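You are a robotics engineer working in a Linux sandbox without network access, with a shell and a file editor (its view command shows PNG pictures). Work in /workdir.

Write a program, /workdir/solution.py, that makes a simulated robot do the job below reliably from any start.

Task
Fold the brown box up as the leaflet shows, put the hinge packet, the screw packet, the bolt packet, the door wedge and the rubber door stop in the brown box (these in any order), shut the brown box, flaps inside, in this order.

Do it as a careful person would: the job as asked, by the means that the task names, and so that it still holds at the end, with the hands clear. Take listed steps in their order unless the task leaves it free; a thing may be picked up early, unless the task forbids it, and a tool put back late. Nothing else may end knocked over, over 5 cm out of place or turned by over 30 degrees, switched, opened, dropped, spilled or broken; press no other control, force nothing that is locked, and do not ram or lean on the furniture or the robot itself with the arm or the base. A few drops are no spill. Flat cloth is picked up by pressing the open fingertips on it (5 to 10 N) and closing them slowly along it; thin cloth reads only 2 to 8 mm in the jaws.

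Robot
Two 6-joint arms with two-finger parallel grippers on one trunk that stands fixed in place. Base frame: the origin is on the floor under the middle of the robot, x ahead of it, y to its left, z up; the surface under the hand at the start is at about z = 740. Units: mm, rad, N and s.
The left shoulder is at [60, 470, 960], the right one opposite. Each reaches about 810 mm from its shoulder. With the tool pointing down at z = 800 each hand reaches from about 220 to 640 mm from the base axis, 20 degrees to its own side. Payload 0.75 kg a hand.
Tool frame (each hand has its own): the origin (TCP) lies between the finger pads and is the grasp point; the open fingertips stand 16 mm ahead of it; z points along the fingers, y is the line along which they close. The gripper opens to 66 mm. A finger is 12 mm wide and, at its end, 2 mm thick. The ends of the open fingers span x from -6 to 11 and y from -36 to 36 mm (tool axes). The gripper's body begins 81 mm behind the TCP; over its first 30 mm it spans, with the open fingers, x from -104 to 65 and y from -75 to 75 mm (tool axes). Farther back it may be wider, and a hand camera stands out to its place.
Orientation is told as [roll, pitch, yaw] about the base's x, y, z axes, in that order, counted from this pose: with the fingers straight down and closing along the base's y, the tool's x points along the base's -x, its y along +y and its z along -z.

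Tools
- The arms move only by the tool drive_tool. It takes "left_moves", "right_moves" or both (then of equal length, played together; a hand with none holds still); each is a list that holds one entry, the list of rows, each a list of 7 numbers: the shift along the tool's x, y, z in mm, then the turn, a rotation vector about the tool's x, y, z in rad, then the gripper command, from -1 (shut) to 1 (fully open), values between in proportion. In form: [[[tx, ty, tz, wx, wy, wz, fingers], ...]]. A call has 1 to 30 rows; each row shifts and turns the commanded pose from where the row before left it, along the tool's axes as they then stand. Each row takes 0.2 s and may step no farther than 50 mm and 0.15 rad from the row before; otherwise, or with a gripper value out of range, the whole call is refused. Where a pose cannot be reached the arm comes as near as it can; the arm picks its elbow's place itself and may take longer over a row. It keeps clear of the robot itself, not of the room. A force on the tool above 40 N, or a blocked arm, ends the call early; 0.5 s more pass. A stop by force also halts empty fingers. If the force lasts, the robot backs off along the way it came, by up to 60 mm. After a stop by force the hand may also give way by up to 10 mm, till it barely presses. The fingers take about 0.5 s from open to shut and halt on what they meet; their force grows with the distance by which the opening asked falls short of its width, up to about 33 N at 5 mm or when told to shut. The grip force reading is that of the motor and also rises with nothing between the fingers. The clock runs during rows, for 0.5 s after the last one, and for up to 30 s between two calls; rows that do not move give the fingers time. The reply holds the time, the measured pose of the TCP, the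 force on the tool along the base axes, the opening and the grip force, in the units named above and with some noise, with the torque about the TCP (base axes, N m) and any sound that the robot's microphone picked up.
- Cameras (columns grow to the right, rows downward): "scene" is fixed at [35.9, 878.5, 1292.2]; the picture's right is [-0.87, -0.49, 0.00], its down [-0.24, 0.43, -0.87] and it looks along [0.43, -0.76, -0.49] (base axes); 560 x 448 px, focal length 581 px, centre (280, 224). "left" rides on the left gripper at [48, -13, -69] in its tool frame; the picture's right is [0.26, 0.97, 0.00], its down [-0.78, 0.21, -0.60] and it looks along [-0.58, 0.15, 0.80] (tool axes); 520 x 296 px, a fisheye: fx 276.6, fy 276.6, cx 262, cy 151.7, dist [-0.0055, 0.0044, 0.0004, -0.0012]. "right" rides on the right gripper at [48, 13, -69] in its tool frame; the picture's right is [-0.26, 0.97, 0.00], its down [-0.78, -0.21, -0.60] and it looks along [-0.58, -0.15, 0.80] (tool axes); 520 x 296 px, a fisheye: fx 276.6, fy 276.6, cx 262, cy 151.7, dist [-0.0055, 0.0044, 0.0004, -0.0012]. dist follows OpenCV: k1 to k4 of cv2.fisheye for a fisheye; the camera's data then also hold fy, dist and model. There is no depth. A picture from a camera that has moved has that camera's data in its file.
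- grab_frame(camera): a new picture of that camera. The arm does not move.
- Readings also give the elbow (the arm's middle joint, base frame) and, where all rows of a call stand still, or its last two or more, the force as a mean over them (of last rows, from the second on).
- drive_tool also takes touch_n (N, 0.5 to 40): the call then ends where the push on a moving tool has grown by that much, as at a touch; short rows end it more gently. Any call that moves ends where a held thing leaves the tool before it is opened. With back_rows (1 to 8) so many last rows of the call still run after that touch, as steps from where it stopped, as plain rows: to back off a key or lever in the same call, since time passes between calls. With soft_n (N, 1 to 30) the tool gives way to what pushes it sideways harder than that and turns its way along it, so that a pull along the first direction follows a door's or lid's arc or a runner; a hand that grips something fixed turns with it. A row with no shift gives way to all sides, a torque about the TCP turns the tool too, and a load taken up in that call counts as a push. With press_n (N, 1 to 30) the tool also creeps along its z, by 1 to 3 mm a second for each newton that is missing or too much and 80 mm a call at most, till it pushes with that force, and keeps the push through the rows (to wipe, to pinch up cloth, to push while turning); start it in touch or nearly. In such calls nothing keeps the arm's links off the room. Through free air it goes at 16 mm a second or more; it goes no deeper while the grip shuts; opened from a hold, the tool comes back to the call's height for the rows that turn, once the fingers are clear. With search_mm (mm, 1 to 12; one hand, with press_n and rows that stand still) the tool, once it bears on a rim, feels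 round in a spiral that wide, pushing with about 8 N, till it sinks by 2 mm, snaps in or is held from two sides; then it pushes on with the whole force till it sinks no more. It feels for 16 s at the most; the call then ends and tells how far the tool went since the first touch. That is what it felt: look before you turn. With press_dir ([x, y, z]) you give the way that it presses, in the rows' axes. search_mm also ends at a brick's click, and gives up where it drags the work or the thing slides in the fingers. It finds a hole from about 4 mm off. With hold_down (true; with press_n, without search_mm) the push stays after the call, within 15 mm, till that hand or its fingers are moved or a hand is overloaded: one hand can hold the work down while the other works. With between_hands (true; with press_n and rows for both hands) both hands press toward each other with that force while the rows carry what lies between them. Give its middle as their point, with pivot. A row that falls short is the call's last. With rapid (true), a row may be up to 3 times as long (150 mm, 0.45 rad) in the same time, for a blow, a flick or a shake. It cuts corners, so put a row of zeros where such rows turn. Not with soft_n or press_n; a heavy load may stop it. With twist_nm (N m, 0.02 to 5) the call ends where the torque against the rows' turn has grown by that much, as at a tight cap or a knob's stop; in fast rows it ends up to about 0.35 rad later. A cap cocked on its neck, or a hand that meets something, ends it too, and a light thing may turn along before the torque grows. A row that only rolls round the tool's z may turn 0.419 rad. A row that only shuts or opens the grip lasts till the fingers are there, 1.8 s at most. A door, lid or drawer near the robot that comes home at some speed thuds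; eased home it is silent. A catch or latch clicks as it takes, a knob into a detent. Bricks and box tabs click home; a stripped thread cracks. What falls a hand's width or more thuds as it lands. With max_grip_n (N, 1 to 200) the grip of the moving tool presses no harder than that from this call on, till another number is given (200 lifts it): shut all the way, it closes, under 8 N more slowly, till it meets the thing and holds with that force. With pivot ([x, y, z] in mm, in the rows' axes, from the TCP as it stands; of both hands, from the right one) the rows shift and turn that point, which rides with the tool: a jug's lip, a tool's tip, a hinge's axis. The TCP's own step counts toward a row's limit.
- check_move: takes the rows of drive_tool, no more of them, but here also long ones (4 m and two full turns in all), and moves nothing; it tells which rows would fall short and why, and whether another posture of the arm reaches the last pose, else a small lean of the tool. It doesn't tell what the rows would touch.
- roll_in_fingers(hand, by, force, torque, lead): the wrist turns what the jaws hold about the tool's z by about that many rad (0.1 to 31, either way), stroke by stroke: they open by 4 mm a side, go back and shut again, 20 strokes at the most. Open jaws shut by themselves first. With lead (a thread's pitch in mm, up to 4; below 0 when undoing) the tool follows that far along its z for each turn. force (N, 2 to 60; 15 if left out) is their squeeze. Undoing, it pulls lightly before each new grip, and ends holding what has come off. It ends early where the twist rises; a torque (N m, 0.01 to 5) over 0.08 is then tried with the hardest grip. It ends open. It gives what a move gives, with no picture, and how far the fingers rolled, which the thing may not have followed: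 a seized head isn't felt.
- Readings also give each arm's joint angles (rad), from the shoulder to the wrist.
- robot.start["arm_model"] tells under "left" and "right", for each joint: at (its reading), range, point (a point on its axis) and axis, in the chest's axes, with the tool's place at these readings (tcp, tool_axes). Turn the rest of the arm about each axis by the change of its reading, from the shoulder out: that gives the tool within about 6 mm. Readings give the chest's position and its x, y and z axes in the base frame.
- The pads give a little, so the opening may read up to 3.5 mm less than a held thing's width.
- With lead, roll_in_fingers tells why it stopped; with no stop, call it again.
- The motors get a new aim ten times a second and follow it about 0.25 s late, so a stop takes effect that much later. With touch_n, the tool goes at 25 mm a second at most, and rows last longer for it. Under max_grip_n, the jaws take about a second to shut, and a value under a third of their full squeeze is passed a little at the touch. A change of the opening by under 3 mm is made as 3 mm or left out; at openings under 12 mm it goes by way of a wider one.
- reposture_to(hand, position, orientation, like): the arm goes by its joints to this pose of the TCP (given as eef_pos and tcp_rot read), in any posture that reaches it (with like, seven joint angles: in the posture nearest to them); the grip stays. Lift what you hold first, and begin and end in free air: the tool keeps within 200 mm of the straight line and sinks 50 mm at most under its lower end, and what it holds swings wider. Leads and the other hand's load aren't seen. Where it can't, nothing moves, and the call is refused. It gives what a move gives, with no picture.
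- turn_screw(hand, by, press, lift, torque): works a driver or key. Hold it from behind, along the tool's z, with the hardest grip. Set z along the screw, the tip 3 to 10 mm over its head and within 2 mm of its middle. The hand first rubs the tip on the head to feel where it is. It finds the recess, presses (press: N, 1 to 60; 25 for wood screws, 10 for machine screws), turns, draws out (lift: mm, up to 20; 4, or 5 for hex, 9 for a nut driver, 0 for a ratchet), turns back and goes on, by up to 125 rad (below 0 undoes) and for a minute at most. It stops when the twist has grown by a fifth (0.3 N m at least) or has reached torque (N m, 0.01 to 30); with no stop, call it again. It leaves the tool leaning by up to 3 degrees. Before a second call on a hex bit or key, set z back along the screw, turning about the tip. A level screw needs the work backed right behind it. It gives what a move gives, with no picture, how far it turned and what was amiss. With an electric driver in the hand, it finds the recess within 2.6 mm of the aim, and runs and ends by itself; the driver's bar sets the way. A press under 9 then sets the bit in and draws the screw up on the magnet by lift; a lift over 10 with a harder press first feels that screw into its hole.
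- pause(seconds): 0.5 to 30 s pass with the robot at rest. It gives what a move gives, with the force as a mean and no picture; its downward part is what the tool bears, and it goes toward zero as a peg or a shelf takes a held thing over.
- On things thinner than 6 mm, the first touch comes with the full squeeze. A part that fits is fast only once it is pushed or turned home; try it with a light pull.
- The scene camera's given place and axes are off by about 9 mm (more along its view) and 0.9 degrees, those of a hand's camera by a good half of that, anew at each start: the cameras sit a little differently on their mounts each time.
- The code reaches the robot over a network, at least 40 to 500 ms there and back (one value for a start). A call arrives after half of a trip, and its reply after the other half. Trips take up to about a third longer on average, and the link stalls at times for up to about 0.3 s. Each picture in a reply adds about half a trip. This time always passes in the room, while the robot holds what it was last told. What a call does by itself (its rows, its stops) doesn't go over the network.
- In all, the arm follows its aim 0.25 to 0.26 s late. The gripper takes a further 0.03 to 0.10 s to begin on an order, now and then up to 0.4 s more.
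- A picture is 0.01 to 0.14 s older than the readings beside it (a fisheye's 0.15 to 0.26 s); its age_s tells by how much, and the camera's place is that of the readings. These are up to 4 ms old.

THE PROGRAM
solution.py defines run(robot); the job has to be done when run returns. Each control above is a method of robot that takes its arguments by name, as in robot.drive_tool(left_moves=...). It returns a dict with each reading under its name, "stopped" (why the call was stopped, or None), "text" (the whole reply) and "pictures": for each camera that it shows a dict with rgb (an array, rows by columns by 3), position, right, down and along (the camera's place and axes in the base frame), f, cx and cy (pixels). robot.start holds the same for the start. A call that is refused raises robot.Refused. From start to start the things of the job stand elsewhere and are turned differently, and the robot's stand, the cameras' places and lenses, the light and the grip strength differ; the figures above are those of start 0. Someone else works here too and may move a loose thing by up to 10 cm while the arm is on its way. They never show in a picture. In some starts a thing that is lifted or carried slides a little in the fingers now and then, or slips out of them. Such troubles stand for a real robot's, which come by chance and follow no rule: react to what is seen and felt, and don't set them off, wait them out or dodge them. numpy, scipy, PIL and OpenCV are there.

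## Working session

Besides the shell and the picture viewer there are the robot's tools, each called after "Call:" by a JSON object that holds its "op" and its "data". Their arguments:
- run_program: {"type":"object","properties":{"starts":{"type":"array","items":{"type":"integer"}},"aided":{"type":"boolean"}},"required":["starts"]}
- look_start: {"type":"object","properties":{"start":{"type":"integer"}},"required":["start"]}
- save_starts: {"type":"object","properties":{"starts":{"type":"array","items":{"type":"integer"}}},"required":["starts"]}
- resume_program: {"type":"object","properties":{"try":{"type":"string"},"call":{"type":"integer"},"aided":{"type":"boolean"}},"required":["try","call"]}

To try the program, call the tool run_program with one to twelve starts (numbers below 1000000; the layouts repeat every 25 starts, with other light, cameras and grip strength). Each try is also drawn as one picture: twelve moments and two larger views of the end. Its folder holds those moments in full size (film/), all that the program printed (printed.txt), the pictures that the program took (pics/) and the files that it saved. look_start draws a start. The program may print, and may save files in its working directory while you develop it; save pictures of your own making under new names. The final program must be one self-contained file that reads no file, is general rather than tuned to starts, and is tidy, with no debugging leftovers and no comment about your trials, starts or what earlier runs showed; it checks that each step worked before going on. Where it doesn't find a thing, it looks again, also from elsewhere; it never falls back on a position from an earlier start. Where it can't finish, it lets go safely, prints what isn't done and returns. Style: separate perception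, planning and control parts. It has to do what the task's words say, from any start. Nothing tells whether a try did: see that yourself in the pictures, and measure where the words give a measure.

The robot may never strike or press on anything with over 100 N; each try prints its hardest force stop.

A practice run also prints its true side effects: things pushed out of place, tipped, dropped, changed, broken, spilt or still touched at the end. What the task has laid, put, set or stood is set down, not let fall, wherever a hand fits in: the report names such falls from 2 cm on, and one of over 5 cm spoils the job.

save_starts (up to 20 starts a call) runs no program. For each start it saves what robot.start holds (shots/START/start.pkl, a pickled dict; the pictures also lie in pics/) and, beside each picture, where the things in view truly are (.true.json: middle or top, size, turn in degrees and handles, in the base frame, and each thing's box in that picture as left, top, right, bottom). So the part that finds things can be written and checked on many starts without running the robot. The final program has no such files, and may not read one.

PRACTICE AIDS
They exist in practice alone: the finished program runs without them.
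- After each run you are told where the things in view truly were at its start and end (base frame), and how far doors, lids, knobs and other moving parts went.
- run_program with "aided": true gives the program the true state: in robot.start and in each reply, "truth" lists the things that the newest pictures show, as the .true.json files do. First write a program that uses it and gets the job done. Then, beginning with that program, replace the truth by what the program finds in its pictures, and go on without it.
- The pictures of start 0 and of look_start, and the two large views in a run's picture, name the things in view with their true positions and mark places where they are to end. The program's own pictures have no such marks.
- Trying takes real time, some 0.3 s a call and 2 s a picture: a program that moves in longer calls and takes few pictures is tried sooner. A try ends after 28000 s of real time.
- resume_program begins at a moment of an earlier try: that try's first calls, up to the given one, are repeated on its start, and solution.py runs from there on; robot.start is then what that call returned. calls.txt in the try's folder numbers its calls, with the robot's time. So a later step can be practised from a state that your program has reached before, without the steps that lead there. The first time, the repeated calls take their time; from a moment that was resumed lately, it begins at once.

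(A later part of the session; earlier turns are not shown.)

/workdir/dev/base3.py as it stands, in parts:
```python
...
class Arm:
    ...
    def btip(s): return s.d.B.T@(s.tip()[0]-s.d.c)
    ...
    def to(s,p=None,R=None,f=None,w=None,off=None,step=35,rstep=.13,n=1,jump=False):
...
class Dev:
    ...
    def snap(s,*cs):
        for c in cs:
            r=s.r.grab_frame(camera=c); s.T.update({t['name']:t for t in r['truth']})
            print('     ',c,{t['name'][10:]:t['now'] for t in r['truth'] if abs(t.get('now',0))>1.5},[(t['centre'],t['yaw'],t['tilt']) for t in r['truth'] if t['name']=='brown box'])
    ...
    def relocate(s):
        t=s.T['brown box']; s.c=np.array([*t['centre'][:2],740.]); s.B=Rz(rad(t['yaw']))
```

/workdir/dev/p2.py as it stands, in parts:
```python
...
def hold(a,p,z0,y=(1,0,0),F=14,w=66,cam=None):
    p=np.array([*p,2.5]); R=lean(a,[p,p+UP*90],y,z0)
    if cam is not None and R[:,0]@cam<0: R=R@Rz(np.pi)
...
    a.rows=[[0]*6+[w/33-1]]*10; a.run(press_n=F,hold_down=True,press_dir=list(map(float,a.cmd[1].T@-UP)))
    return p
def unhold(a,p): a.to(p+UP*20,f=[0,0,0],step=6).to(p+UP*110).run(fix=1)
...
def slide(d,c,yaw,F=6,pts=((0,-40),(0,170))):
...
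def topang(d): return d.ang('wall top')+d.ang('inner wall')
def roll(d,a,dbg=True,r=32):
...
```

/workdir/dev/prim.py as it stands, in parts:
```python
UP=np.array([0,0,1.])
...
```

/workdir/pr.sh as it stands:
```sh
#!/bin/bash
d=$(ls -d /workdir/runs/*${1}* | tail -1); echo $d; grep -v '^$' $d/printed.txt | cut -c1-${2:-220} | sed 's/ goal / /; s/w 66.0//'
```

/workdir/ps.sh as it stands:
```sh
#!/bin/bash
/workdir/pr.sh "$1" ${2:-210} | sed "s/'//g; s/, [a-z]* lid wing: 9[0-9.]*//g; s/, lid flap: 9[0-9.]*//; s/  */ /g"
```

```bash
cd /workdir && ls runs | tail -5 && cat dev/kin.py dev/base3.py
```

```text
027_start12
028_start12
029_start12
030_start12
031_start12
import numpy as np
from scipy.spatial.transform import Rotation as Rot
R0=np.diag([-1.,1,-1])
def rpy2R(r): return Rot.from_euler('xyz',r).as_matrix()@R0
def R2rpy(R): return Rot.from_matrix(R@R0).as_euler('xyz')
def Rx(a): c,s=np.cos(a),np.sin(a); return np.array([[1,0,0],[0,c,-s],[0,s,c]])
def Ry(a): c,s=np.cos(a),np.sin(a); return np.array([[c,0,s],[0,1,0],[-s,0,c]])
def Rz(a): c,s=np.cos(a),np.sin(a); return np.array([[c,-s,0],[s,c,0],[0,0,1]])
SGN={'left':-1.,'right':1.}
SH={'left':np.array([60.,470,960]),'right':np.array([60.,-470,960])}
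LO=np.array([-3.054,-1.815,0.035,-3.054,-1.8326,-3.054]); HI=np.array([3.054,1.2217,3.1067,3.054,2.199,3.054])
def q6(o,h): q=o[h+'_joint angles']; return np.array([q[0],q[1],q[3],q[4],q[5],q[6]])
def fk(h,q,full=False):
    s=SGN[h]
    A=Rz(s*q[0]); B=A@Ry(q[1]); e=SH[h]+B@np.array([59.55,0,300]); C=B@Ry(q[2])
    w=e+C[:,2]*300; D=C@Rz(s*q[3]); E=D@Ry(q[4]); F=E@Rz(s*q[5]); p=w+F[:,2]*199.8
    if full: return p,F,np.array([SH[h],SH[h],e,w,w,w]),np.array([s*A[:,2],A[:,1],B[:,1],s*C[:,2],D[:,1],s*E[:,2]])
    return p,F
def jac(h,q):
    p,F,P,A=fk(h,q,True)
    return np.vstack([np.cross(A,p-P).T,A.T])
def ik(h,p,R,flip=False):
    s=SGN[h]; w=np.asarray(p)-R[:,2]*199.8-SH[h]
    az=np.arctan2(w[1],w[0]); r=np.hypot(w[0],w[1]); d=np.linalg.norm(w); a=np.hypot(59.55,300); off=np.arctan2(59.55,300)
    c=(d*d-a*a-300**2)/(2*a*300)
    if abs(c)>1: return None
    el=np.arccos(c); q1=np.arctan2(r,w[2])-np.arctan2(300*np.sin(el),a+300*np.cos(el))-off; q2=el+off
    M=(Rz(az)@Ry(q1+q2)).T@R
    b=np.arccos(np.clip(M[2,2],-1,1)); u=np.arctan2(M[1,2],M[0,2]); v=np.arctan2(M[2,1],-M[2,0])
    if flip: b=-b; u=(u+2*np.pi)%(2*np.pi)-np.pi; v=(v+2*np.pi)%(2*np.pi)-np.pi
    return np.array([s*az,q1,q2,s*u,b,s*v])
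def reach(h,p,R): return np.linalg.norm(np.asarray(p)-R[:,2]*199.8-SH[h])
import cv2, pickle, time, os, json
np.set_printoptions(precision=1,suppress=True,linewidth=200)
rad=np.radians
def pose(o,h): return np.array(o[h+'_eef_pos'],float), rpy2R(o[h+'_tcp_rot'])
def unit(v): v=np.array(v,float); return v/np.linalg.norm(v)
def frame(z,y):
    z=unit(z); y=np.array(y,float); y=unit(y-z*(y@z)); return np.array([np.cross(y,z),y,z]).T
def rot(ax,deg): return Rot.from_rotvec(unit(ax)*rad(deg)).as_matrix()
def grav(h,q):
    p,R,P,A=fk(h,q,True); e=P[2]; w=P[3]
    m=[(1.0,(P[1]+e)/2+ (e-P[1])*.2,1),(0.8,(e+w)/2,2),(0.9,w+R[:,2]*80,5)]
    t=np.zeros(6)
    for mm,c,k in m:
        for j in range(k+1): t[j]+=np.dot(np.cross((c-P[j])/1000,[0,0,-9.81*mm]),A[j])
    return t
CAL={'left':(np.radians([-1,.76,-1.33,1.87,1.21,-.15]),np.radians([0,-.06,.31,-.04,.03,0])),'right':(np.radians([-.69,-.94,-.26,3.,.07,1.92]),np.radians([0,.02,.21,1.46,.84,0]))}
KP=np.array([75,250,220,50,50,20.]); FR=np.array([6,12,8,2,2,4])/1000; BIAS=np.array([0,-4,0,0,-3,0])/1000
LOG=[]
class Arm:
    """goal: point p (world) of tool offset off, orientation R, force f, opening w"""
    def __init__(s,d,h):
        s.d=d; s.h=h; s.cmd=pose(d.o,h); s.w=66. if d.o[h+'_width']>62 else max(0,d.o[h+'_width']-6); s.off=np.array([0,0,16.]); s.f=np.zeros(3); s.fr=np.zeros(6); s.p,s.R=s.tip(); s.rows=[]
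    def dq(s,q): return CAL[s.h][0]+CAL[s.h][1]*grav(s.h,q)
    def tip(s):
        q=ik(s.h,*pose(s.d.o,s.h)); p,R=fk(s.h,q+s.dq(q)); return p+R@s.off,R
    def btip(s): return s.d.B.T@(s.tip()[0]-s.d.c)
    def joints(s,p,R):
        q=ik(s.h,p,R); assert q is not None,(s.h,p,reach(s.h,p,R)); return q-s.dq(q)
    def best(s,p,R):
        d=s.d; return min((R,R@Rz(np.pi)),key=lambda r:abs(ik(s.h,d.c+d.B@p-d.B@r[:,2]*16,d.B@r)[5]))
    def point(s,off):
        off=np.array(off,float); s.p=s.p+s.R@(off-s.off); s.off=off; return s
    def to(s,p=None,R=None,f=None,w=None,off=None,step=35,rstep=.13,n=1,jump=False):
        d=s.d; h=s.h
        p1=s.p if p is None else d.c+d.B@np.array(p,float); R1=s.R if R is None else d.B@R; f1=s.f if f is None else d.B@np.array(f,float); w1=s.w if w is None else w; o1=s.off if off is None else np.array(off,float)
        rv=Rot.from_matrix(s.R.T@R1).as_rotvec(); n=max(n,int(np.ceil(max(np.linalg.norm(p1-s.p)/step,np.linalg.norm(o1-s.off)/step,np.linalg.norm(rv)/rstep,np.linalg.norm(f1-s.f)/4))))
        qp=s.joints(s.p-s.R@s.off,s.R); pc,Rc=s.cmd
        for k in range(1,n+1):
            u=k/n; pt,Rt,f,o=s.p+(p1-s.p)*u,s.R@Rot.from_rotvec(rv*u).as_matrix(),s.f+(f1-s.f)*u,s.off+(o1-s.off)*u
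            q=s.joints(pt-Rt@o,Rt); s.fr=np.clip(s.fr+(q-qp)*1.5,-FR,FR); qp=q; J=jac(h,q)
            tau=(J[:3].T@f+J[3:].T@np.cross(Rt@o,f))/1000
            p,R=fk(h,q+tau/KP+s.fr*.8+BIAS)
            rv2=Rot.from_matrix(Rc.T@R).as_rotvec(); m=int(max(np.linalg.norm(p-pc)/49,np.linalg.norm(rv2)/.148))+1; dp=(p-pc)/m
            for i in range(m):
                s.rows.append([*map(float,Rc.T@dp),*map(float,rv2/m),float(np.clip((w1 if jump else s.w+(w1-s.w)*u)/33-1,-1,1))]); Rc=Rc@Rot.from_rotvec(rv2/m).as_matrix()
            pc,Rc=p,R
        s.cmd=(pc,Rc); s.p,s.R,s.f,s.w,s.off=p1,R1,f1,w1,o1
        return s
    def go(s,p,R,w=None,off=None):
        d=s.d; h=s.h
        if off is not None: s.point(off)
        p0=d.B.T@(s.p-d.c); p=np.array(p,float); w0=s.w; w=w0 if w is None else w
        q0=ik(h,s.p-s.R@s.off,s.R); q1=ik(h,d.c+d.B@(p-R@s.off),d.B@R); R0=d.B.T@s.R
        z0,z1=R0[:,2],R[:,2]; ax=np.cross(z0,z1); sw=unit(ax)*np.arcsin(min(1,np.linalg.norm(ax))) if np.linalg.norm(ax)>1e-6 else np.zeros(3)
        M=(Rot.from_rotvec(sw).as_matrix()@R0).T@R; tw=np.arctan2(M[1,0],M[0,0]); best=None
        for t in (tw,tw-2*np.pi*np.sign(tw)):
            n=int(max(np.linalg.norm(p-p0)/38,np.hypot(t,np.linalg.norm(sw))/.125))+1
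            path=[(p0+(p-p0)*u,Rot.from_rotvec(sw*u).as_matrix()@R0@Rz(t*u)) for u in np.arange(1,n+1)/n]
            qs=np.array([q0]+[ik(h,d.c+d.B@(a-b@s.off),d.B@b) for a,b in path])
            if np.abs(np.diff(qs[:,5])).max()<2: break
        for k,(a,b) in enumerate(path): s.to(a,b,f=[0,0,0],w=w0+(w-w0)*min(1,(k+1)/min(n,4)),step=40,rstep=.135)
        return s
    def run(s,*snap,**kw): s.d.run(*snap,**kw); return s
class Dev:
    def __init__(s,robot,c,yaw):
        s.r=robot; s.o=robot.start; s.keys=set(s.o)|{'left_mean force','right_mean force','stops so far'}; s.c=np.array([*c,740.]); s.B=Rz(rad(yaw)); s.L=Arm(s,'left'); s.R=Arm(s,'right'); s.T={}
    def run(s,*snap,fix=0,**kw):
        A=[a for a in (s.L,s.R) if a.rows]; n=max(len(a.rows) for a in A)
        for a in A: a.rows+=[[0]*6+[a.rows[-1][6]]]*(n-len(a.rows))
        for i in range(0,n,30):
            s.o=s.r.drive_tool(**{a.h+'_moves':[a.rows[i:i+30]] for a in A},**kw)
            if s.o['stopped'] or any('reach' in k for k in s.o): break
        for a in A:
            a.rows=[]; LOG.append((a.h,a.cmd,{k:v for k,v in s.o.items() if k.startswith(a.h)},kw,s.o['stopped'])); pickle.dump(LOG,open('log.pkl','wb'))
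            if fix: a.cmd=fk(a.h,ik(a.h,*a.cmd)+fix*(ik(a.h,*pose(s.o,a.h))-a.joints(a.p-a.R@a.off,a.R)))
            print(a.h[0],'t',s.o['t'],s.B.T@(a.p-s.c),'at',a.btip(),'F',s.B.T@s.o[a.h+'_contact_force'],'w',s.o[a.h+'_width'],s.o[a.h+'_finger_force'],*[(k,str(v)[:150]) for k,v in s.o.items() if k not in s.keys and 'allow' not in k and 'still' not in k])
        if s.o['stopped'] or any('short' in k or 'reach' in k for k in s.o):
            print('STOP',str(s.o['stopped'])[:150]); s.snap('left','right','scene'); print('\n'*2000); raise SystemExit
        s.snap(*snap)
    def snap(s,*cs):
        for c in cs:
            r=s.r.grab_frame(camera=c); s.T.update({t['name']:t for t in r['truth']})
            print('     ',c,{t['name'][10:]:t['now'] for t in r['truth'] if abs(t.get('now',0))>1.5},[(t['centre'],t['yaw'],t['tilt']) for t in r['truth'] if t['name']=='brown box'])
    def ang(s,n): return s.T['brown box '+n]['now']
    def relocate(s):
        t=s.T['brown box']; s.c=np.array([*t['centre'][:2],740.]); s.B=Rz(rad(t['yaw']))
```

```bash
cd /workdir && cat dev/prim.py dev/p2.py dev/e17.py; cat dev/e11.py; cat dev/e16.py; tail -30 runs/031*/calls.txt
```

```text
UP=np.array([0,0,1.])
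def jaw(L,d,th,al):
    t,a=rad(th),rad(al)
    if th<=90+al: return L*np.cos(t-a)+1.4*np.sin(t-a)+d*np.cos(a)-1.4*np.sin(a)
    return (1.4+d*np.sin(t)+1.4*np.cos(t))/np.sin(t-a)
def plan(L,th0,peak,amax=38,slide=42,first=24):
    d=min(L+6,61-L*np.cos(rad(th0))-1.4*np.sin(rad(th0))); stick=[]; go=[]
    top=first if th0<7 else amax
    for al in np.arange(0,top+.1,top/8):
        th=al+np.degrees(np.arcsin(min(1,(L*np.sin(rad(th0))+d*np.sin(rad(al)))/L))); stick.append((al,th,jaw(L,d,th,al)))
        if th-al>=slide: break
    else: return d,stick,go
    end=peak if d>L*.72 else min(peak,132)
    for t in np.linspace(th,end,int((end-th)/8)+2)[1:]:
        al=max(al,min(38,t-65)) if t<140 else np.interp(t,[140,155,178],[38,32,7]); go.append((al,t,jaw(L,d,t,al)))
    return d,stick,go
def tilt_for(a,p,ax,lim=585):
    d=a.d
    for t in sorted(range(-40,41,4),key=abs):
        if all(reach(a.h,d.c+d.B@q,d.B@frame(-UP+np.tan(rad(t))*ax,np.cross(UP,ax)))<lim for q in p): return t
    raise ValueError('reach')
def crease(d,a,cp,out,L,th0,peak,F=17,z0=2.0,dbg=False,first=24,F2=None):
    out=np.array(out,float); cp=np.array(cp,float); ax=np.cross(out,UP)
    dd,stick,go=plan(L,th0,peak,first=first); I=cp-out*dd+UP*z0
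    tilt=tilt_for(a,[I+out*33+UP*16,I+out*33+UP*86,I-out*80+UP*0][:2],ax)
    R=a.best(cp,frame(-UP+np.tan(rad(tilt))*ax,out)); sg=np.sign(R[:,1]@out); sx=np.sign(R[:,0]@-UP) if abs(tilt)>1 else 0
    T=lambda al:rot(ax,al)@R
    O=lambda w:[5*sx,-(w/2+1)*sg,16]
    I=I-out; sn=(a.h,) if dbg else ()
    print('crease',cp,'th0',th0,'d',round(dd,1),'tilt',tilt,'stick',np.array(stick[-1]),'go',np.array(go[-1:]))
    a.go(I+UP*70,T(-2),66,O(66)).to(I+UP*20).run(fix=.6).to(I,f=[0,0,-2],step=5).to(f=[0,0,-F]).run()
    S=12 if th0<7 else 9
    a.to(w=stick[0][2]-10,jump=True,off=O(stick[0][2]),n=1).run(max_grip_n=S)
    for al,th,w in stick[1:]: a.to(R=T(al),off=O(w),w=w-8,rstep=.06)
    if a.rows: a.run(*sn)
    for al,th,w in go: a.to(R=T(al),off=O(w),w=max(0,w-2),rstep=.06,n=2,f=[0,0,-np.interp(th,[130,145],[F,F2 or F])])
    if go: a.to(n=2).run(*sn,max_grip_n=25 if F2 else 18)
    al,th,w=(go or stick)[-1]
    if go:
        a.to(f=[0,0,-6])
        for al,th,w in go[::-1]:
            if th<135: break
            a.to(R=T(al),off=O(w),w=w,rstep=.08)
        a.to(R=T(4),off=O(w),w=w,rstep=.08).to(off=O(66),w=66,f=[0,0,-3],n=5)
    else: a.to(f=[0,0,-6]).to(R=T(max(al-14,0)),off=O(66),w=66,f=[0,0,-2],n=3)
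    a.to(I+UP*5,f=[0,0,0]).to(I+UP*60,T(5)).run(a.h)
def fold(d,a,name,cp,out,L,peak,dbg=False,F2=None,tol=4):
    for k in range(6):
        th=d.ang(name) if 'brown box '+name in d.T else 0
        if th>0.63*(peak-17.5)-tol: break
        crease(d,a,cp,out,L,th,peak,dbg=dbg,F2=F2); d.relocate()
def park(a):
    s=-SGN[a.h]; d=a.d; a.point([0,0,16]).to(d.B.T@(np.array([330,s*330,900])-d.c),d.B.T@a.R if False else a.best(d.B.T@(np.array([330,s*330,900])-d.c),d.B.T@frame([0,0,-1],[1,0,0])),f=[0,0,0])
def lean(a,ps,y,z0=-UP,lim=588):
    """tool direction near z0 leaning toward the shoulder as needed (box frame)"""
    d=a.d; v=d.B.T@(d.c+d.B@ps[0]-SH[a.h]); v[2]=0; v=unit(v)
    for t in np.arange(0,1.2,.04):
        R=frame(unit(z0)+t*v,y)
        if all(reach(a.h,d.c+d.B@(p-R[:,2]*16),d.B@R)<lim for p in ps): return a.best(ps[0],R)
    raise ValueError('reach')
def hold(a,p,z0,y=(1,0,0),F=14,w=66,cam=None):
    p=np.array([*p,2.5]); R=lean(a,[p,p+UP*90],y,z0)
    if cam is not None and R[:,0]@cam<0: R=R@Rz(np.pi)
    a.go(p+UP*90,R,w,[0,0,16]).to(p+UP*20).run(fix=.7).to(p+UP*1.,f=[0,0,-4],step=5).run()
    a.rows=[[0]*6+[w/33-1]]*10; a.run(press_n=F,hold_down=True,press_dir=list(map(float,a.cmd[1].T@-UP)))
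    return p
def unhold(a,p): a.to(p+UP*20,f=[0,0,0],step=6).to(p+UP*110).run(fix=1)
def ear(d,a,sx,sy,peak=155,dbg=True,r=32,z=20):
    H=np.array([sx*106.55,sy*78.2,z]); Q=lambda e:Rz(rad(e)*sx*sy); P=lambda e:H+Q(e)@[0,sy*r,0]
    R=frame(-UP,[1,0,0]); R=min((R,R@Rz(np.pi)),key=lambda R:max(abs(ik(a.h,d.c+d.B@(P(e)+UP*16),d.B@Q(e)@R)[5]) for e in range(0,peak+1,5)))
    o=np.array([sx*10,0,0])
    a.go(P(0)+o+UP*80,R,66,[0,0,16]).to(P(0)+o+UP*55).run(fix=.6).to(P(0)+o,step=15).to(P(0),w=0,n=3).to(n=2).run(*([a.h] if dbg else []),max_grip_n=200)
    for e in np.linspace(0,peak,21)[1:]:
        a.to(P(e),Q(e)@R,rstep=.14)
    a.to(n=2).run('scene')
    for e in np.linspace(peak,85,10)[1:]: a.to(P(e),Q(e)@R,rstep=.14)
    a.to(w=40,n=2).to(P(e)+UP*80).run('scene',fix=.3)
def slide(d,c,yaw,F=6,pts=((0,-40),(0,170))):
    A=[(a,np.array([*p,2.5])) for a,p in zip((d.L,d.R),pts)]; Rs={}
    for a,p in A:
        s=np.sign(p[1]); Rs[a]=a.best(p,frame([0,-s*.25,-1],[1,0,0])); a.go(p+UP*90,Rs[a],66,[0,0,16]).to(p+UP*20)
    d.run(fix=.7)
    for a,p in A: a.to(p,step=5).to(f=[0,0,-F])
    d.run()
    loc={a:a.btip()*[1,1,0]+[0,0,2.5] for a,p in A}
    c1=np.array([*c,740.]); dy=(rad(yaw)-np.arctan2(d.B[1,0],d.B[0,0])+np.pi)%(2*np.pi)-np.pi; n=int(max(np.linalg.norm(c1-d.c),abs(dy)*200)/12)+1; dc=(c1-d.c)/n
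    for k in range(n):
        d.c=d.c+dc; d.B=Rz(dy/n)@d.B
        for a,p in A: a.to(loc[a],Rs[a])
    d.run(); ex={a:np.zeros(3) for a,p in A}
    for k in range(3):
        e={a:(loc[a]-a.btip())*[1,1,0] for a,p in A}
        if max(np.linalg.norm(v) for v in e.values())<4: break
        for a,p in A: ex[a]+=e[a]; a.to(loc[a]+ex[a],step=6)
        d.run()
    for a,p in A: a.to(loc[a],n=2).to(f=[0,0,0]).to(loc[a]+UP*8).to(loc[a]+UP*120)
    d.run('left',fix=.5); d.relocate()

U=lambda a:np.array([0,-np.cos(rad(a)),np.sin(rad(a))])
HF=np.array([0,-81.55,1.4])
def chain(ph,ps,r=44.7): return HF+48.05*U(ph)+6.7*U(ph+ps/2)+r*U(ph+ps)
def topang(d): return d.ang('wall top')+d.ang('inner wall')
def roll(d,a,dbg=True,r=32):
    ps=topang(d); R=a.best(HF,frame(-UP,[0,1,0])); sg=np.sign(R[1,1]); T=lambda al:rot([1,0,0],al)@R; O=lambda w:[0,(w/2+1)*sg,16]
    E=chain(0,ps); p=np.array([0,E[1]-18,3])
    a.go(p+[0,0,90],T(38),0,O(0)).to(p+[0,0,25]).run(fix=.6).to(p,step=6).to([0,E[1]+5,3],step=6).run(a.h)
    for ph in np.arange(0,91,5):
        p2=ps+np.interp(ph,[0,10,90],[10,22,25]); al=np.interp(ph,[15,70],[38,0]); b=ph+p2; fb=107-al
        tip=chain(ph,p2)-np.interp(ph,[0,60,90],[24,22,44.7-r])*U(min(b,fb))-U(b+90)*3; tip[2]=max(tip[2],3)
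        w=np.interp(ph,[50,85],[0,66])
        a.to(tip,T(al),w=w,off=O(w),step=12)
        if dbg and ph in (90,): a.run(a.h)
    for p in np.arange(p2+8,181,8):
        tip=chain(92,p,r)-U(182+p)*3; w=np.interp(p,[80,120],[66,0]); w=min(66,max(w,tip[1]+85))
        a.to(tip,w=w,off=O(w),step=8)
        if dbg and any(p<=k<p+8 for k in (70,95,120,150)): a.run(a.h)
    a.to(w=0,n=3,jump=True).to(n=3).run(a.h,'scene',max_grip_n=200)
    a.to(w=50,off=O(50),p=tip+[0,20,0],n=3).to(tip+[0,20,90]).run(a.h,'scene')
def run(robot):
    d=Dev(robot,(394,70),-175); a=d.L; b=d.R; d.snap('left')
    for x in (a,b): x.to(x.btip()+UP*25)
    d.run(fix=1)
    p=hold(b,(0,125),[0,-.3,-1]); d.snap('left'); d.relocate()
    ear(d,a,1,-1,148,False); d.relocate(); ear(d,a,-1,-1,148,False)
    unhold(b,p); d.snap('scene'); d.relocate()
    slide(d,(380,-30),179,F=10)
    b.to([0,200,130]); d.run(fix=.5)
    p=hold(a,(0,-115),[0,.3,-1]); d.snap('right'); d.relocate()
    ear(d,b,1,1,152,False); d.relocate(); ear(d,b,-1,1,152,False)
    unhold(a,p); b.go([0,200,130],b.best(np.array([0,200,130]),frame(-UP,[1,0,0])),66); d.run('scene','left'); d.relocate()
    for k in range(2):
        crease(d,a,[0,-132,0],[0,-1,0],49,topang(d)*.95,130,first=38); d.relocate()
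    a.to(a.btip()+[0,-70,50]).run()
    p=hold(b,(0,25),[0,-.6,-1],F=16,cam=[0,-1,0]); d.snap('left'); d.relocate()
    roll(d,a)
    unhold(b,p); d.snap('scene','right')
    print('\n'*2000)
def run(robot):
    d=Dev(robot,(431.3,67.2),-177.77); a=d.L; b=d.R
    slide(d,(412,70),180); park(b); d.run()
    fold(d,a,'right side',[106.55,-40,0],[1,0,0],48.2,130)
    slide(d,(375,85),182); park(b); d.run()
    fold(d,a,'left side',[-106.55,-60,0],[-1,0,0],48.2,130,dbg=True)
    slide(d,(400,50),180);park(a); d.run('scene','right')
    fold(d,b,'right lid wing',[102,230,0],[1,0,0],40.3,172,dbg=True)
    fold(d,b,'left lid wing',[-102,240,0],[-1,0,0],40.3,172,dbg=True)
    fold(d,b,'lid flap',[0,282.7,0],[0,1,0],39.3,172,dbg=True)
    park(b); d.run('scene')
    print('\n'*2000)
def run(robot):
    d=Dev(robot,(367,74),-173); a=d.L; b=d.R; d.snap('left')
    for x in (a,b): x.to(x.btip()+UP*25)
    d.run(fix=1)
    crease(d,a,[-106.55,-40,0],[-1,0,0],48.2,65,158,dbg=True,F2=24); d.relocate()
    slide(d,(405,70),180); b.go([60,400,160],b.best(np.array([60,400,160]),frame(-UP,[1,0,0]))); d.run(fix=.5)
    crease(d,a,[106.55,-20,0],[1,0,0],48.2,72,158,dbg=True,F2=24); d.relocate()
    d.snap('scene')
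    print('\n'*2000)
108 226.0 s grab_frame
109 232.3 s drive_tool
110 234.8 s drive_tool
111 240.0 s drive_tool
112 240.2 s grab_frame
113 244.0 s drive_tool
114 244.2 s grab_frame
115 248.0 s drive_tool
116 250.5 s drive_tool
117 255.7 s drive_tool
118 255.9 s grab_frame
119 259.9 s drive_tool
120 260.2 s grab_frame
121 262.4 s drive_tool
122 265.5 s drive_tool
123 265.7 s grab_frame
124 266.0 s grab_frame
125 269.9 s drive_tool
126 272.2 s drive_tool
127 273.8 s drive_tool
128 278.0 s drive_tool
129 280.8 s drive_tool
130 280.9 s grab_frame
131 282.3 s drive_tool
132 284.6 s drive_tool
133 285.6 s drive_tool
134 289.5 s drive_tool
135 289.7 s grab_frame
136 290.0 s grab_frame
137 290.3 s grab_frame
```

```bash
cd /workdir && ./ps.sh | tail -30; cat runs/031*/printed.txt | head -5; ls runs/031*/ runs/031*/pics | head -50
```

```text
r t 240.0 [91.5 49.9 20. ] at [89.4 52.5 20.2] F [4.2 7.3 5.7] w 4.1 27.9
 scene {right back ear: 141.0, right side: 83.6, right front ear: 76.4, left front ear: 76.2} [([398.0, -17.0, 742.0], 178.0, 0)]
r t 244.0 [ 74.7 81. 100. ] at [75. 80.9 99. ] F [ 0.2 -1. -3.4] w 39.8 0.1
 scene {right back ear: 75.3, right front ear: 76.4, left front ear: 76.2, right side: 84.6, left side: 81.3} [([398.0, -17.0, 742.0], 178.0, 0)]
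r t 248.0 [-116.5 110.2 75. ] at [-114.9 109.5 72.8] F [0.5 0. 0.8] 0.0
r t 250.5 [-106.5 110.2 20. ] at [-108.9 110.9 19.3] F [-9.2 -5.6 1.8] w 1.8 27.9
r t 255.7 [-91.5 49.9 20. ] at [-89.4 45.2 20.3] F [-0. 1. 4.4] w 2.8 28.1
 scene {left back ear: 146.2, left side: 85.7, left front ear: 76.2, right front ear: 76.4, right side: 84.5} [([399.0, -18.0, 741.0], 179.0, 0)]
r t 259.9 [-74.7 81. 100. ] at [-72.8 79.9 94.7] F [ 0.6 -1.1 -3.7] w 39.8 0.1
 scene {left back ear: 77.8, right front ear: 76.4, left front ear: 76.2, left side: 82.0, right side: 84.5} [([399.0, -18.0, 742.0], 179.0, 0)]
l t 262.4 [ -0. -115. 112.5] at [ 0.2 -114.9 104.7] F [ 1. 0.8 -2.3] 0.0
r t 265.5 [ 0. 200. 130.] at [ -1.1 198.5 131.5] F [-4.4 -5.3 -0.9] 0.0
 scene {left front ear: 76.2, right front ear: 76.4, right back ear: 75.3} [([399.0, -17.0, 742.0], 179.0, 0)]
 left {left front ear: 76.2, right front ear: 76.4, right back ear: 75.3} [([399.0, -17.0, 742.0], 179.0, 0)]
crease [ 0. -132. 0.] th0 0.76 d 12.0 tilt 0 stick [38. 47.4 57.2] go []
l t 269.9 [ 0. -119. 22.] at [ 0.5 -113.9 27.3] F [-0.9 0.5 2.2] 0.0
l t 272.2 [ 0. -119. 2.] at [ 5.3 -118.7 0.6] F [ 1.9 -2.1 21.2] w 65.8 0.1
l t 273.8 [ 0. -119. 2.] at [ 5.2 -118.6 0.4] F [ 5.4 -6.4 22.2] w 60.3 10.2
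l t 278.0 [ 0. -119. 2.] at [ 3.1 -117.6 0.7] F [ 5.8 -6.1 25.6] w 54.7 10.1
l t 280.8 [ 0. -119. 62.] at [ 2.5 -119. 58.8] F [-6. 6. -2.2] w 65.8 0.0
 left {inner wall: 11.4, wall top: 4.4, right front ear: 76.3, left front ear: 76.1, right back ear: 75.1} [([403.0, -26.0, 742.0], 178.0, 0)]
crease [ 0. -132. 0.] th0 15.01 d 13.3 tilt 0 stick [38. 63.2 54.5] go []
l t 282.3 [ 0. -117.7 22. ] at [ -0.3 -116.7 20.7] F [-0.9 0.5 2.3] w 65.8 0.0
l t 284.6 [ 0. -117.7 2. ] at [ 2.7 -118.8 0.5] F [ 0.3 0.3 20.3] w 65.5 0.1
l t 285.6 [ 0. -117.7 2. ] at [ 2.9 -117.8 0.4] F [ 1.4 -2.4 18.8] w 58.4 8.5
l t 289.5 [ 0. -117.7 2. ] at [ 2.2 -117.5 0.3] F [ 9.3 -9.4 22.8] w 51.5 7.3 (left hand out of reach, approached as far as the arm can, row 16 (row 16: joint 2 at its end (1 is at the shoulder); 
STOP None
 left {inner wall: 49.1, wall top: 16.3, right front ear: 76.3, left front ear: 76.1, right side: 84.4, left side: 81.9} [([404.0, -27.0, 741.0], 178.0, 0)]
 right {inner wall: 49.3, wall top: 16.1, right front ear: 76.3, left front ear: 76.1, right side: 84.4, left side: 81.9} [([404.0, -27.0, 741.0], 178.0, 0)]
 scene {inner wall: 49.5, wall top: 15.9, right front ear: 76.3, left front ear: 76.1, right side: 84.4, left side: 81.9} [([404.0, -27.0, 741.0], 178.0, 0)]
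      left {'right side': 84.0, 'right front ear': -10.6, 'right back ear': -10.7, 'left side': 81.2} [([394.0, 70.0, 741.0], -175.0, 0)]
l t 159.5 [ 95.5 -21.9  86.6] at [ 94.1 -20.2  93.1] F [ 0.1  0.4 -3.7] w 65.8 0.1
r t 159.5 [ 61.7 398.5 189.5] at [ 64.7 399.1 192.6] F [ 0.2  0.3 -3.9] w 66.0 0.0
r t 162.2 [ -0.  125.   22.5] at [ -1.1 129.3  18.9] F [-1.1 -1.3  2.5] w 66.0 0.0
r t 163.7 [ -0.  125.    3.5] at [ -1.1 127.    8.3] F [ 5.4  6.8 18.8] w 65.3 0.2
runs/031_start12/:
calls.txt
film
film.png
log.pkl
pics
printed.txt
solution.py

runs/031_start12/pics:
100_scene.json
100_scene.png
101_left.json
101_left.png
106_left.json
106_left.png
112_scene.json
112_scene.png
114_scene.json
114_scene.png
119_scene.json
119_scene.png
121_scene.json
121_scene.png
123_scene.json
123_scene.png
132_left.json
132_left.png
137_right.json
137_right.png
142_scene.json
142_scene.png
144_scene.json
144_scene.png
148_scene.json
148_scene.png
150_scene.json
150_scene.png
153_scene.json
153_scene.png
154_left.json
154_left.png
161_left.json
161_left.png
166_left.json
166_left.png
167_right.json
167_right.png
168_scene.json
168_scene.png
```

View /workdir/runs/031_start12/film.png

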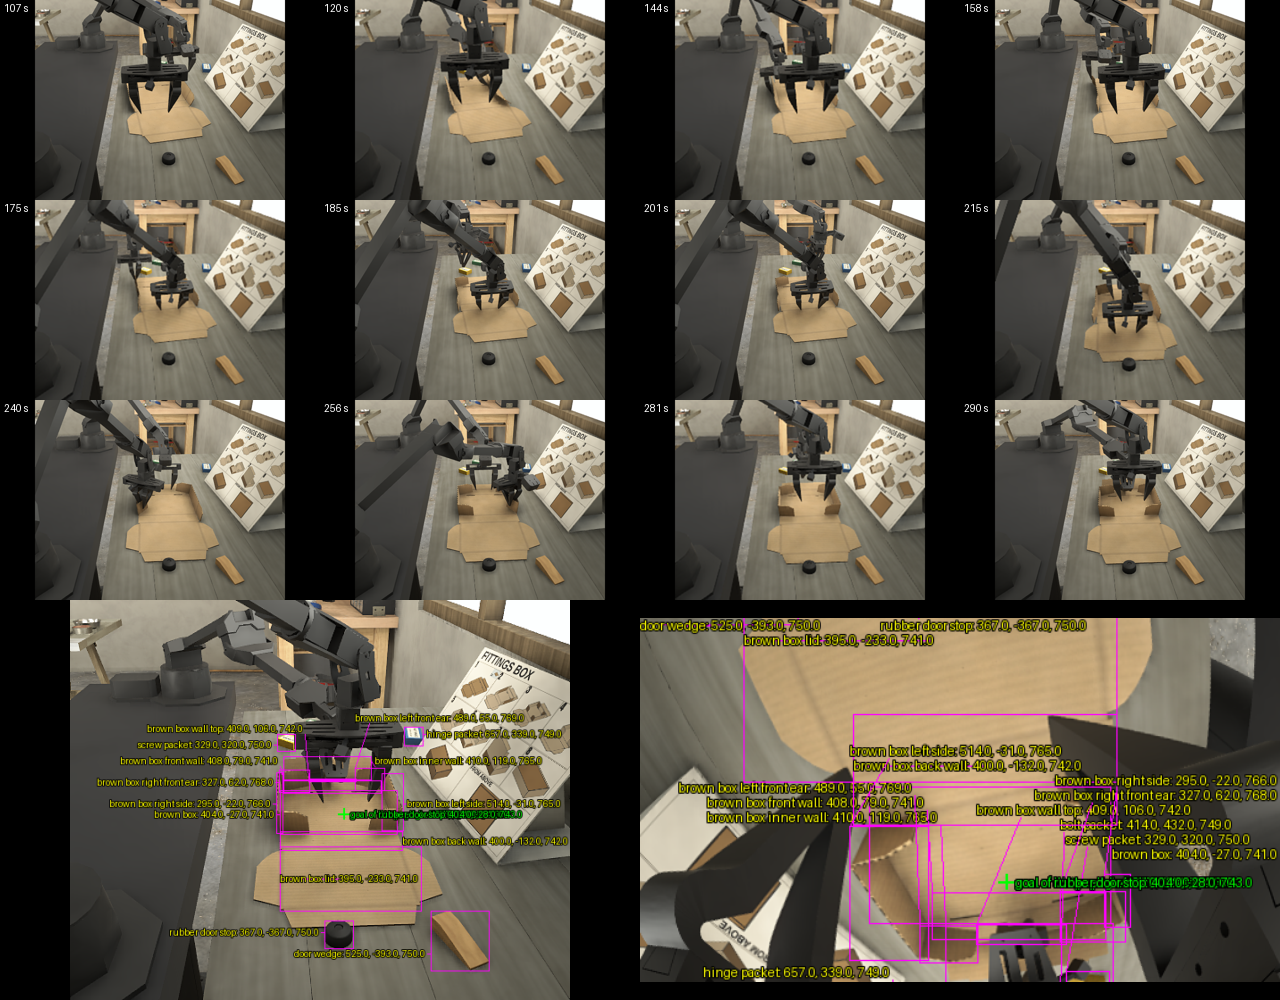

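```bash
cd /workdir && cat > dev/e18.py <<'EOF'
def run(robot):
    d=Dev(robot,(403,-26),178); a=d.L; b=d.R; d.snap('left')
    for x in (a,b): x.to(x.btip()+UP*25)
    d.run(fix=1)
    slide(d,(400,20),180,F=10,pts=((0,-20),(0,190)))
    b.to(b.btip()+[0,60,40]).run(fix=.5)
    crease(d,a,[0,-132,0],[0,-1,0],49,topang(d)*.95,130,first=38); d.relocate()
    a.to(a.btip()+[0,-70,50]).run()
    p=hold(b,(0,25),[0,-.6,-1],F=16,cam=[0,-1,0]); d.snap('left'); d.relocate()
    roll(d,a)
    unhold(b,p); d.snap('scene','right')
    print('\n'*2000)
EOF
cat > mk.sh <<'EOF'
#!/bin/bash
cd /workdir; cat dev/kin.py dev/base3.py dev/prim.py dev/p2.py dev/$1.py > solution.py
EOF
chmod +x mk.sh; ./mk.sh e18
```

```text
(no output)
```

Call:
{"op": "resume_program", "data": {"try": "031_start12", "call": 130, "aided": true}}

```text
start 12: the program ran to its end; ended at 291 s after 8 calls; force stops 1, the hardest at 40 N; side effects: kit box lid is still touched; picture: runs/032_start12/film.png
truly, at the start (base frame, mm): brown box middle [431.0, 67.0, 741.0], turned -178.0 degrees; hinge packet middle [657.0, 339.0, 749.0], turned -101.0 degrees; brown box inside top [431.0, 65.0, 743.0], turned -178.0 degrees; screw packet middle [329.0, 320.0, 750.0], turned 136.0 degrees; bolt packet middle [414.0, 432.0, 749.0], turned 146.0 degrees; door wedge middle [525.0, -393.0, 750.0], turned -71.0 degrees; rubber door stop middle [370.0, -334.0, 750.0], turned -156.0 degrees; brown box right back ear middle [305.0, -43.0, 741.0], turned to 0.0 degrees (shut 90.0, open 0.0); brown box right lid wing middle [319.0, -147.0, 741.0], turned to 0.0 degrees (shut 90.0, open 0.0); brown box back wall middle [436.0, -38.0, 741.0], turned to -0.0 degrees (shut 90.0, open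 0.0); brown box wall top middle [426.0, 200.0, 741.0], turned to -0.0 degrees (shut 90.0, open 0.0); brown box front wall middle [427.0, 173.0, 741.0], turned to -0.0 degrees (shut 90.0, open 0.0); brown box inner wall middle [425.0, 227.0, 741.0], turned to -0.0 degrees (shut 90.0, open 0.0); brown box lid middle [439.0, -139.0, 741.0], turned to 0.0 degrees (shut 90.0, open 0.0); brown box right front ear middle [297.0, 169.0, 741.0], turned to -0.0 degrees (shut 90.0, open 0.0); brown box right side middle [301.0, 62.0, 741.0], turned to 0.0 degrees (shut 90.0, open 0.0)
truly, at the end (base frame, mm): brown box middle [404.0, -17.0, 742.0], turned 179.0 degrees; hinge packet middle [657.0, 339.0, 749.0], turned -101.0 degrees; brown box inside top [404.0, -18.0, 743.0], turned 179.0 degrees; screw packet middle [329.0, 320.0, 750.0], turned 136.0 degrees; bolt packet middle [414.0, 432.0, 749.0], turned 146.0 degrees; door wedge middle [525.0, -393.0, 750.0], turned -71.0 degrees; rubber door stop middle [367.0, -367.0, 750.0], turned -154.0 degrees; brown box lid middle [402.0, -223.0, 741.0], turned to 0.0 degrees (shut 90.0, open 0.0); brown box front wall middle [405.0, 89.0, 742.0], turned to 0.1 degrees (shut 90.0, open 0.0); brown box back wall middle [403.0, -122.0, 741.0], turned to -0.0 degrees (shut 90.0, open 0.0); brown box left front ear middle [487.0, 68.0, 769.0], turned to 76.1 degrees (shut 90.0, open 0.0); brown box right front ear middle [324.0, 69.0, 768.0], turned to 76.3 degrees (shut 90.0, open 0.0); brown box wall top middle [405.0, 116.0, 742.0], turned to 4.4 degrees (shut 90.0, open 0.0); brown box lid flap middle [401.0, -319.0, 742.0], turned to 1.0 degrees (shut 90.0, open 0.0); brown box left side middle [514.0, -18.0, 765.0], turned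 to 81.9 degrees (shut 90.0, open 0.0); brown box right side middle [295.0, -16.0, 766.0], turned to 84.4 degrees (shut 90.0, open 0.0)
truly, parts that move: brown box right back ear turns from 90 (shut) to 0 (open) degrees: 0 at the start, -10.7 to 141 on the way, 75.1 at the end; brown box right lid wing turns from 90 (shut) to 0 (open) degrees: 0 at the start, 0 to 1 on the way, 1 at the end; brown box back wall turns from 90 (shut) to 0 (open) degrees: -0 at the start, -1 to 0.2 on the way, -0 at the end; brown box wall top turns from 90 (shut) to 0 (open) degrees: -0 at the start, -0 to 18.2 on the way, 4.4 at the end; brown box front wall turns from 90 (shut) to 0 (open) degrees: -0 at the start, -0.6 to 0.3 on the way, 0.1 at the end; brown box inner wall turns from 90 (shut) to 0 (open) degrees: -0 at the start, -0 to 32.4 on the way, 11.4 at the end; brown box lid turns from 90 (shut) to 0 (open) degrees: 0 at the start, 0 to 1.1 on the way, 0 at the end; brown box right front ear turns from 90 (shut) to 0 (open) degrees: -0 at the start, -10.6 to 145.3 on the way, 76.3 at the end
op); the commanded pose is now the me
      left {'left front ear': 76.1, 'right front ear': 76.3, 'wall top': 4.4, 'left side': 81.9, 'right side': 84.4} [([404.0, -17.0, 742.0], 179.0, 0)]
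      right {'left front ear': 76.1, 'right front ear': 76.3, 'wall top': 4.4, 'left side': 81.9, 'right side': 84.4} [([404.0, -17.0, 742.0], 179.0, 0)]
      scene {'left front ear': 76.1, 'right front ear': 76.3, 'wall top': 4.4, 'left side': 81.9, 'right side': 84.4} [([404.0, -17.0, 742.0], 179.0, 0)]
```

```bash
cd /workdir && grep -v '^$' runs/032*/printed.txt | cut -c1-420
```

```text
      left {'inner wall': 11.4, 'wall top': 4.4, 'right front ear': 76.3, 'left front ear': 76.1, 'right back ear': 75.1} [([403.0, -26.0, 742.0], 178.0, 0)]
l t 282.3 [  10.4 -161.5   86.3] at [  10.3 -160.7   91.1] F [-0.4  1.5 -3.6] w 65.8 0.1
r t 282.3 [  4.5 190.9 157.3] at [  4.7 190.4 158.6] F [-0.5 -0.7 -3.5] w 66.0 0.0
l t 286.2 [ -0.  -20.   22.5] at [ -4.3 -24.5  23.9] F [-0.9  1.6  2.2] w 65.8 0.1
r t 286.2 [  0.  190.   22.5] at [  0.1 190.2  25.6] F [-0.4 -1.5  1.6] w 66.0 0.1
l t 288.4 [ -0.  -20.    2.5] at [ -2.1 -23.7   2.9] F [ 1.3 -1.8 18.1] w 64.6 0.0
r t 288.4 [  0.  190.    2.5] at [ -1.  190.8   8.7] F [ 6.5  4.2 24. ] w 66.0 0.1
l t 289.7 [ -2.1 -23.7   2.5] at [-5.5 12.9  6.4] F [ 6.5 -7.1  1. ] w 65.8 0.0 ('stopped in row 3 (right hand)', 'the force on the tool passed its limit at 40 N (the readings are from after the stop); the commanded pose is now the measured one')
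r t 289.7 [ -1.  190.8   2.5] at [ -3.5 227.1   9. ] F [-4.8 -3.3  0.9] w 65.3 0.1 ('stopped in row 3 (right hand)', 'the force on the tool passed its limit at 40 N (the readings are from after the stop); the commanded pose is now the measured one')
STOP stopped in row 3 (right hand): the force on the tool passed its limit at 40 N (the readings are from after the stop); the commanded pose is now the me
      left {'left front ear': 76.1, 'right front ear': 76.3, 'wall top': 4.4, 'left side': 81.9, 'right side': 84.4} [([404.0, -17.0, 742.0], 179.0, 0)]
      right {'left front ear': 76.1, 'right front ear': 76.3, 'wall top': 4.4, 'left side': 81.9, 'right side': 84.4} [([404.0, -17.0, 742.0], 179.0, 0)]
      scene {'left front ear': 76.1, 'right front ear': 76.3, 'wall top': 4.4, 'left side': 81.9, 'right side': 84.4} [([404.0, -17.0, 742.0], 179.0, 0)]
```

```bash
cd /workdir && cat > dev/e18.py <<'EOF'
def run(robot):
    d=Dev(robot,(403,-26),178); a=d.L; b=d.R; d.snap('left')
    for x in (a,b): x.to(x.btip()+UP*25)
    d.run(fix=1)
    a.to(a.btip()+[0,-70,50]).run()
    p=hold(b,(0,25),[0,-.6,-1],F=16,cam=[0,-1,0]); d.snap('left'); d.relocate()
    roll(d,a)
    unhold(b,p); d.snap('scene','right')
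    print('\n'*2000)
EOF
./mk.sh e18
```

```text
(no output)
```

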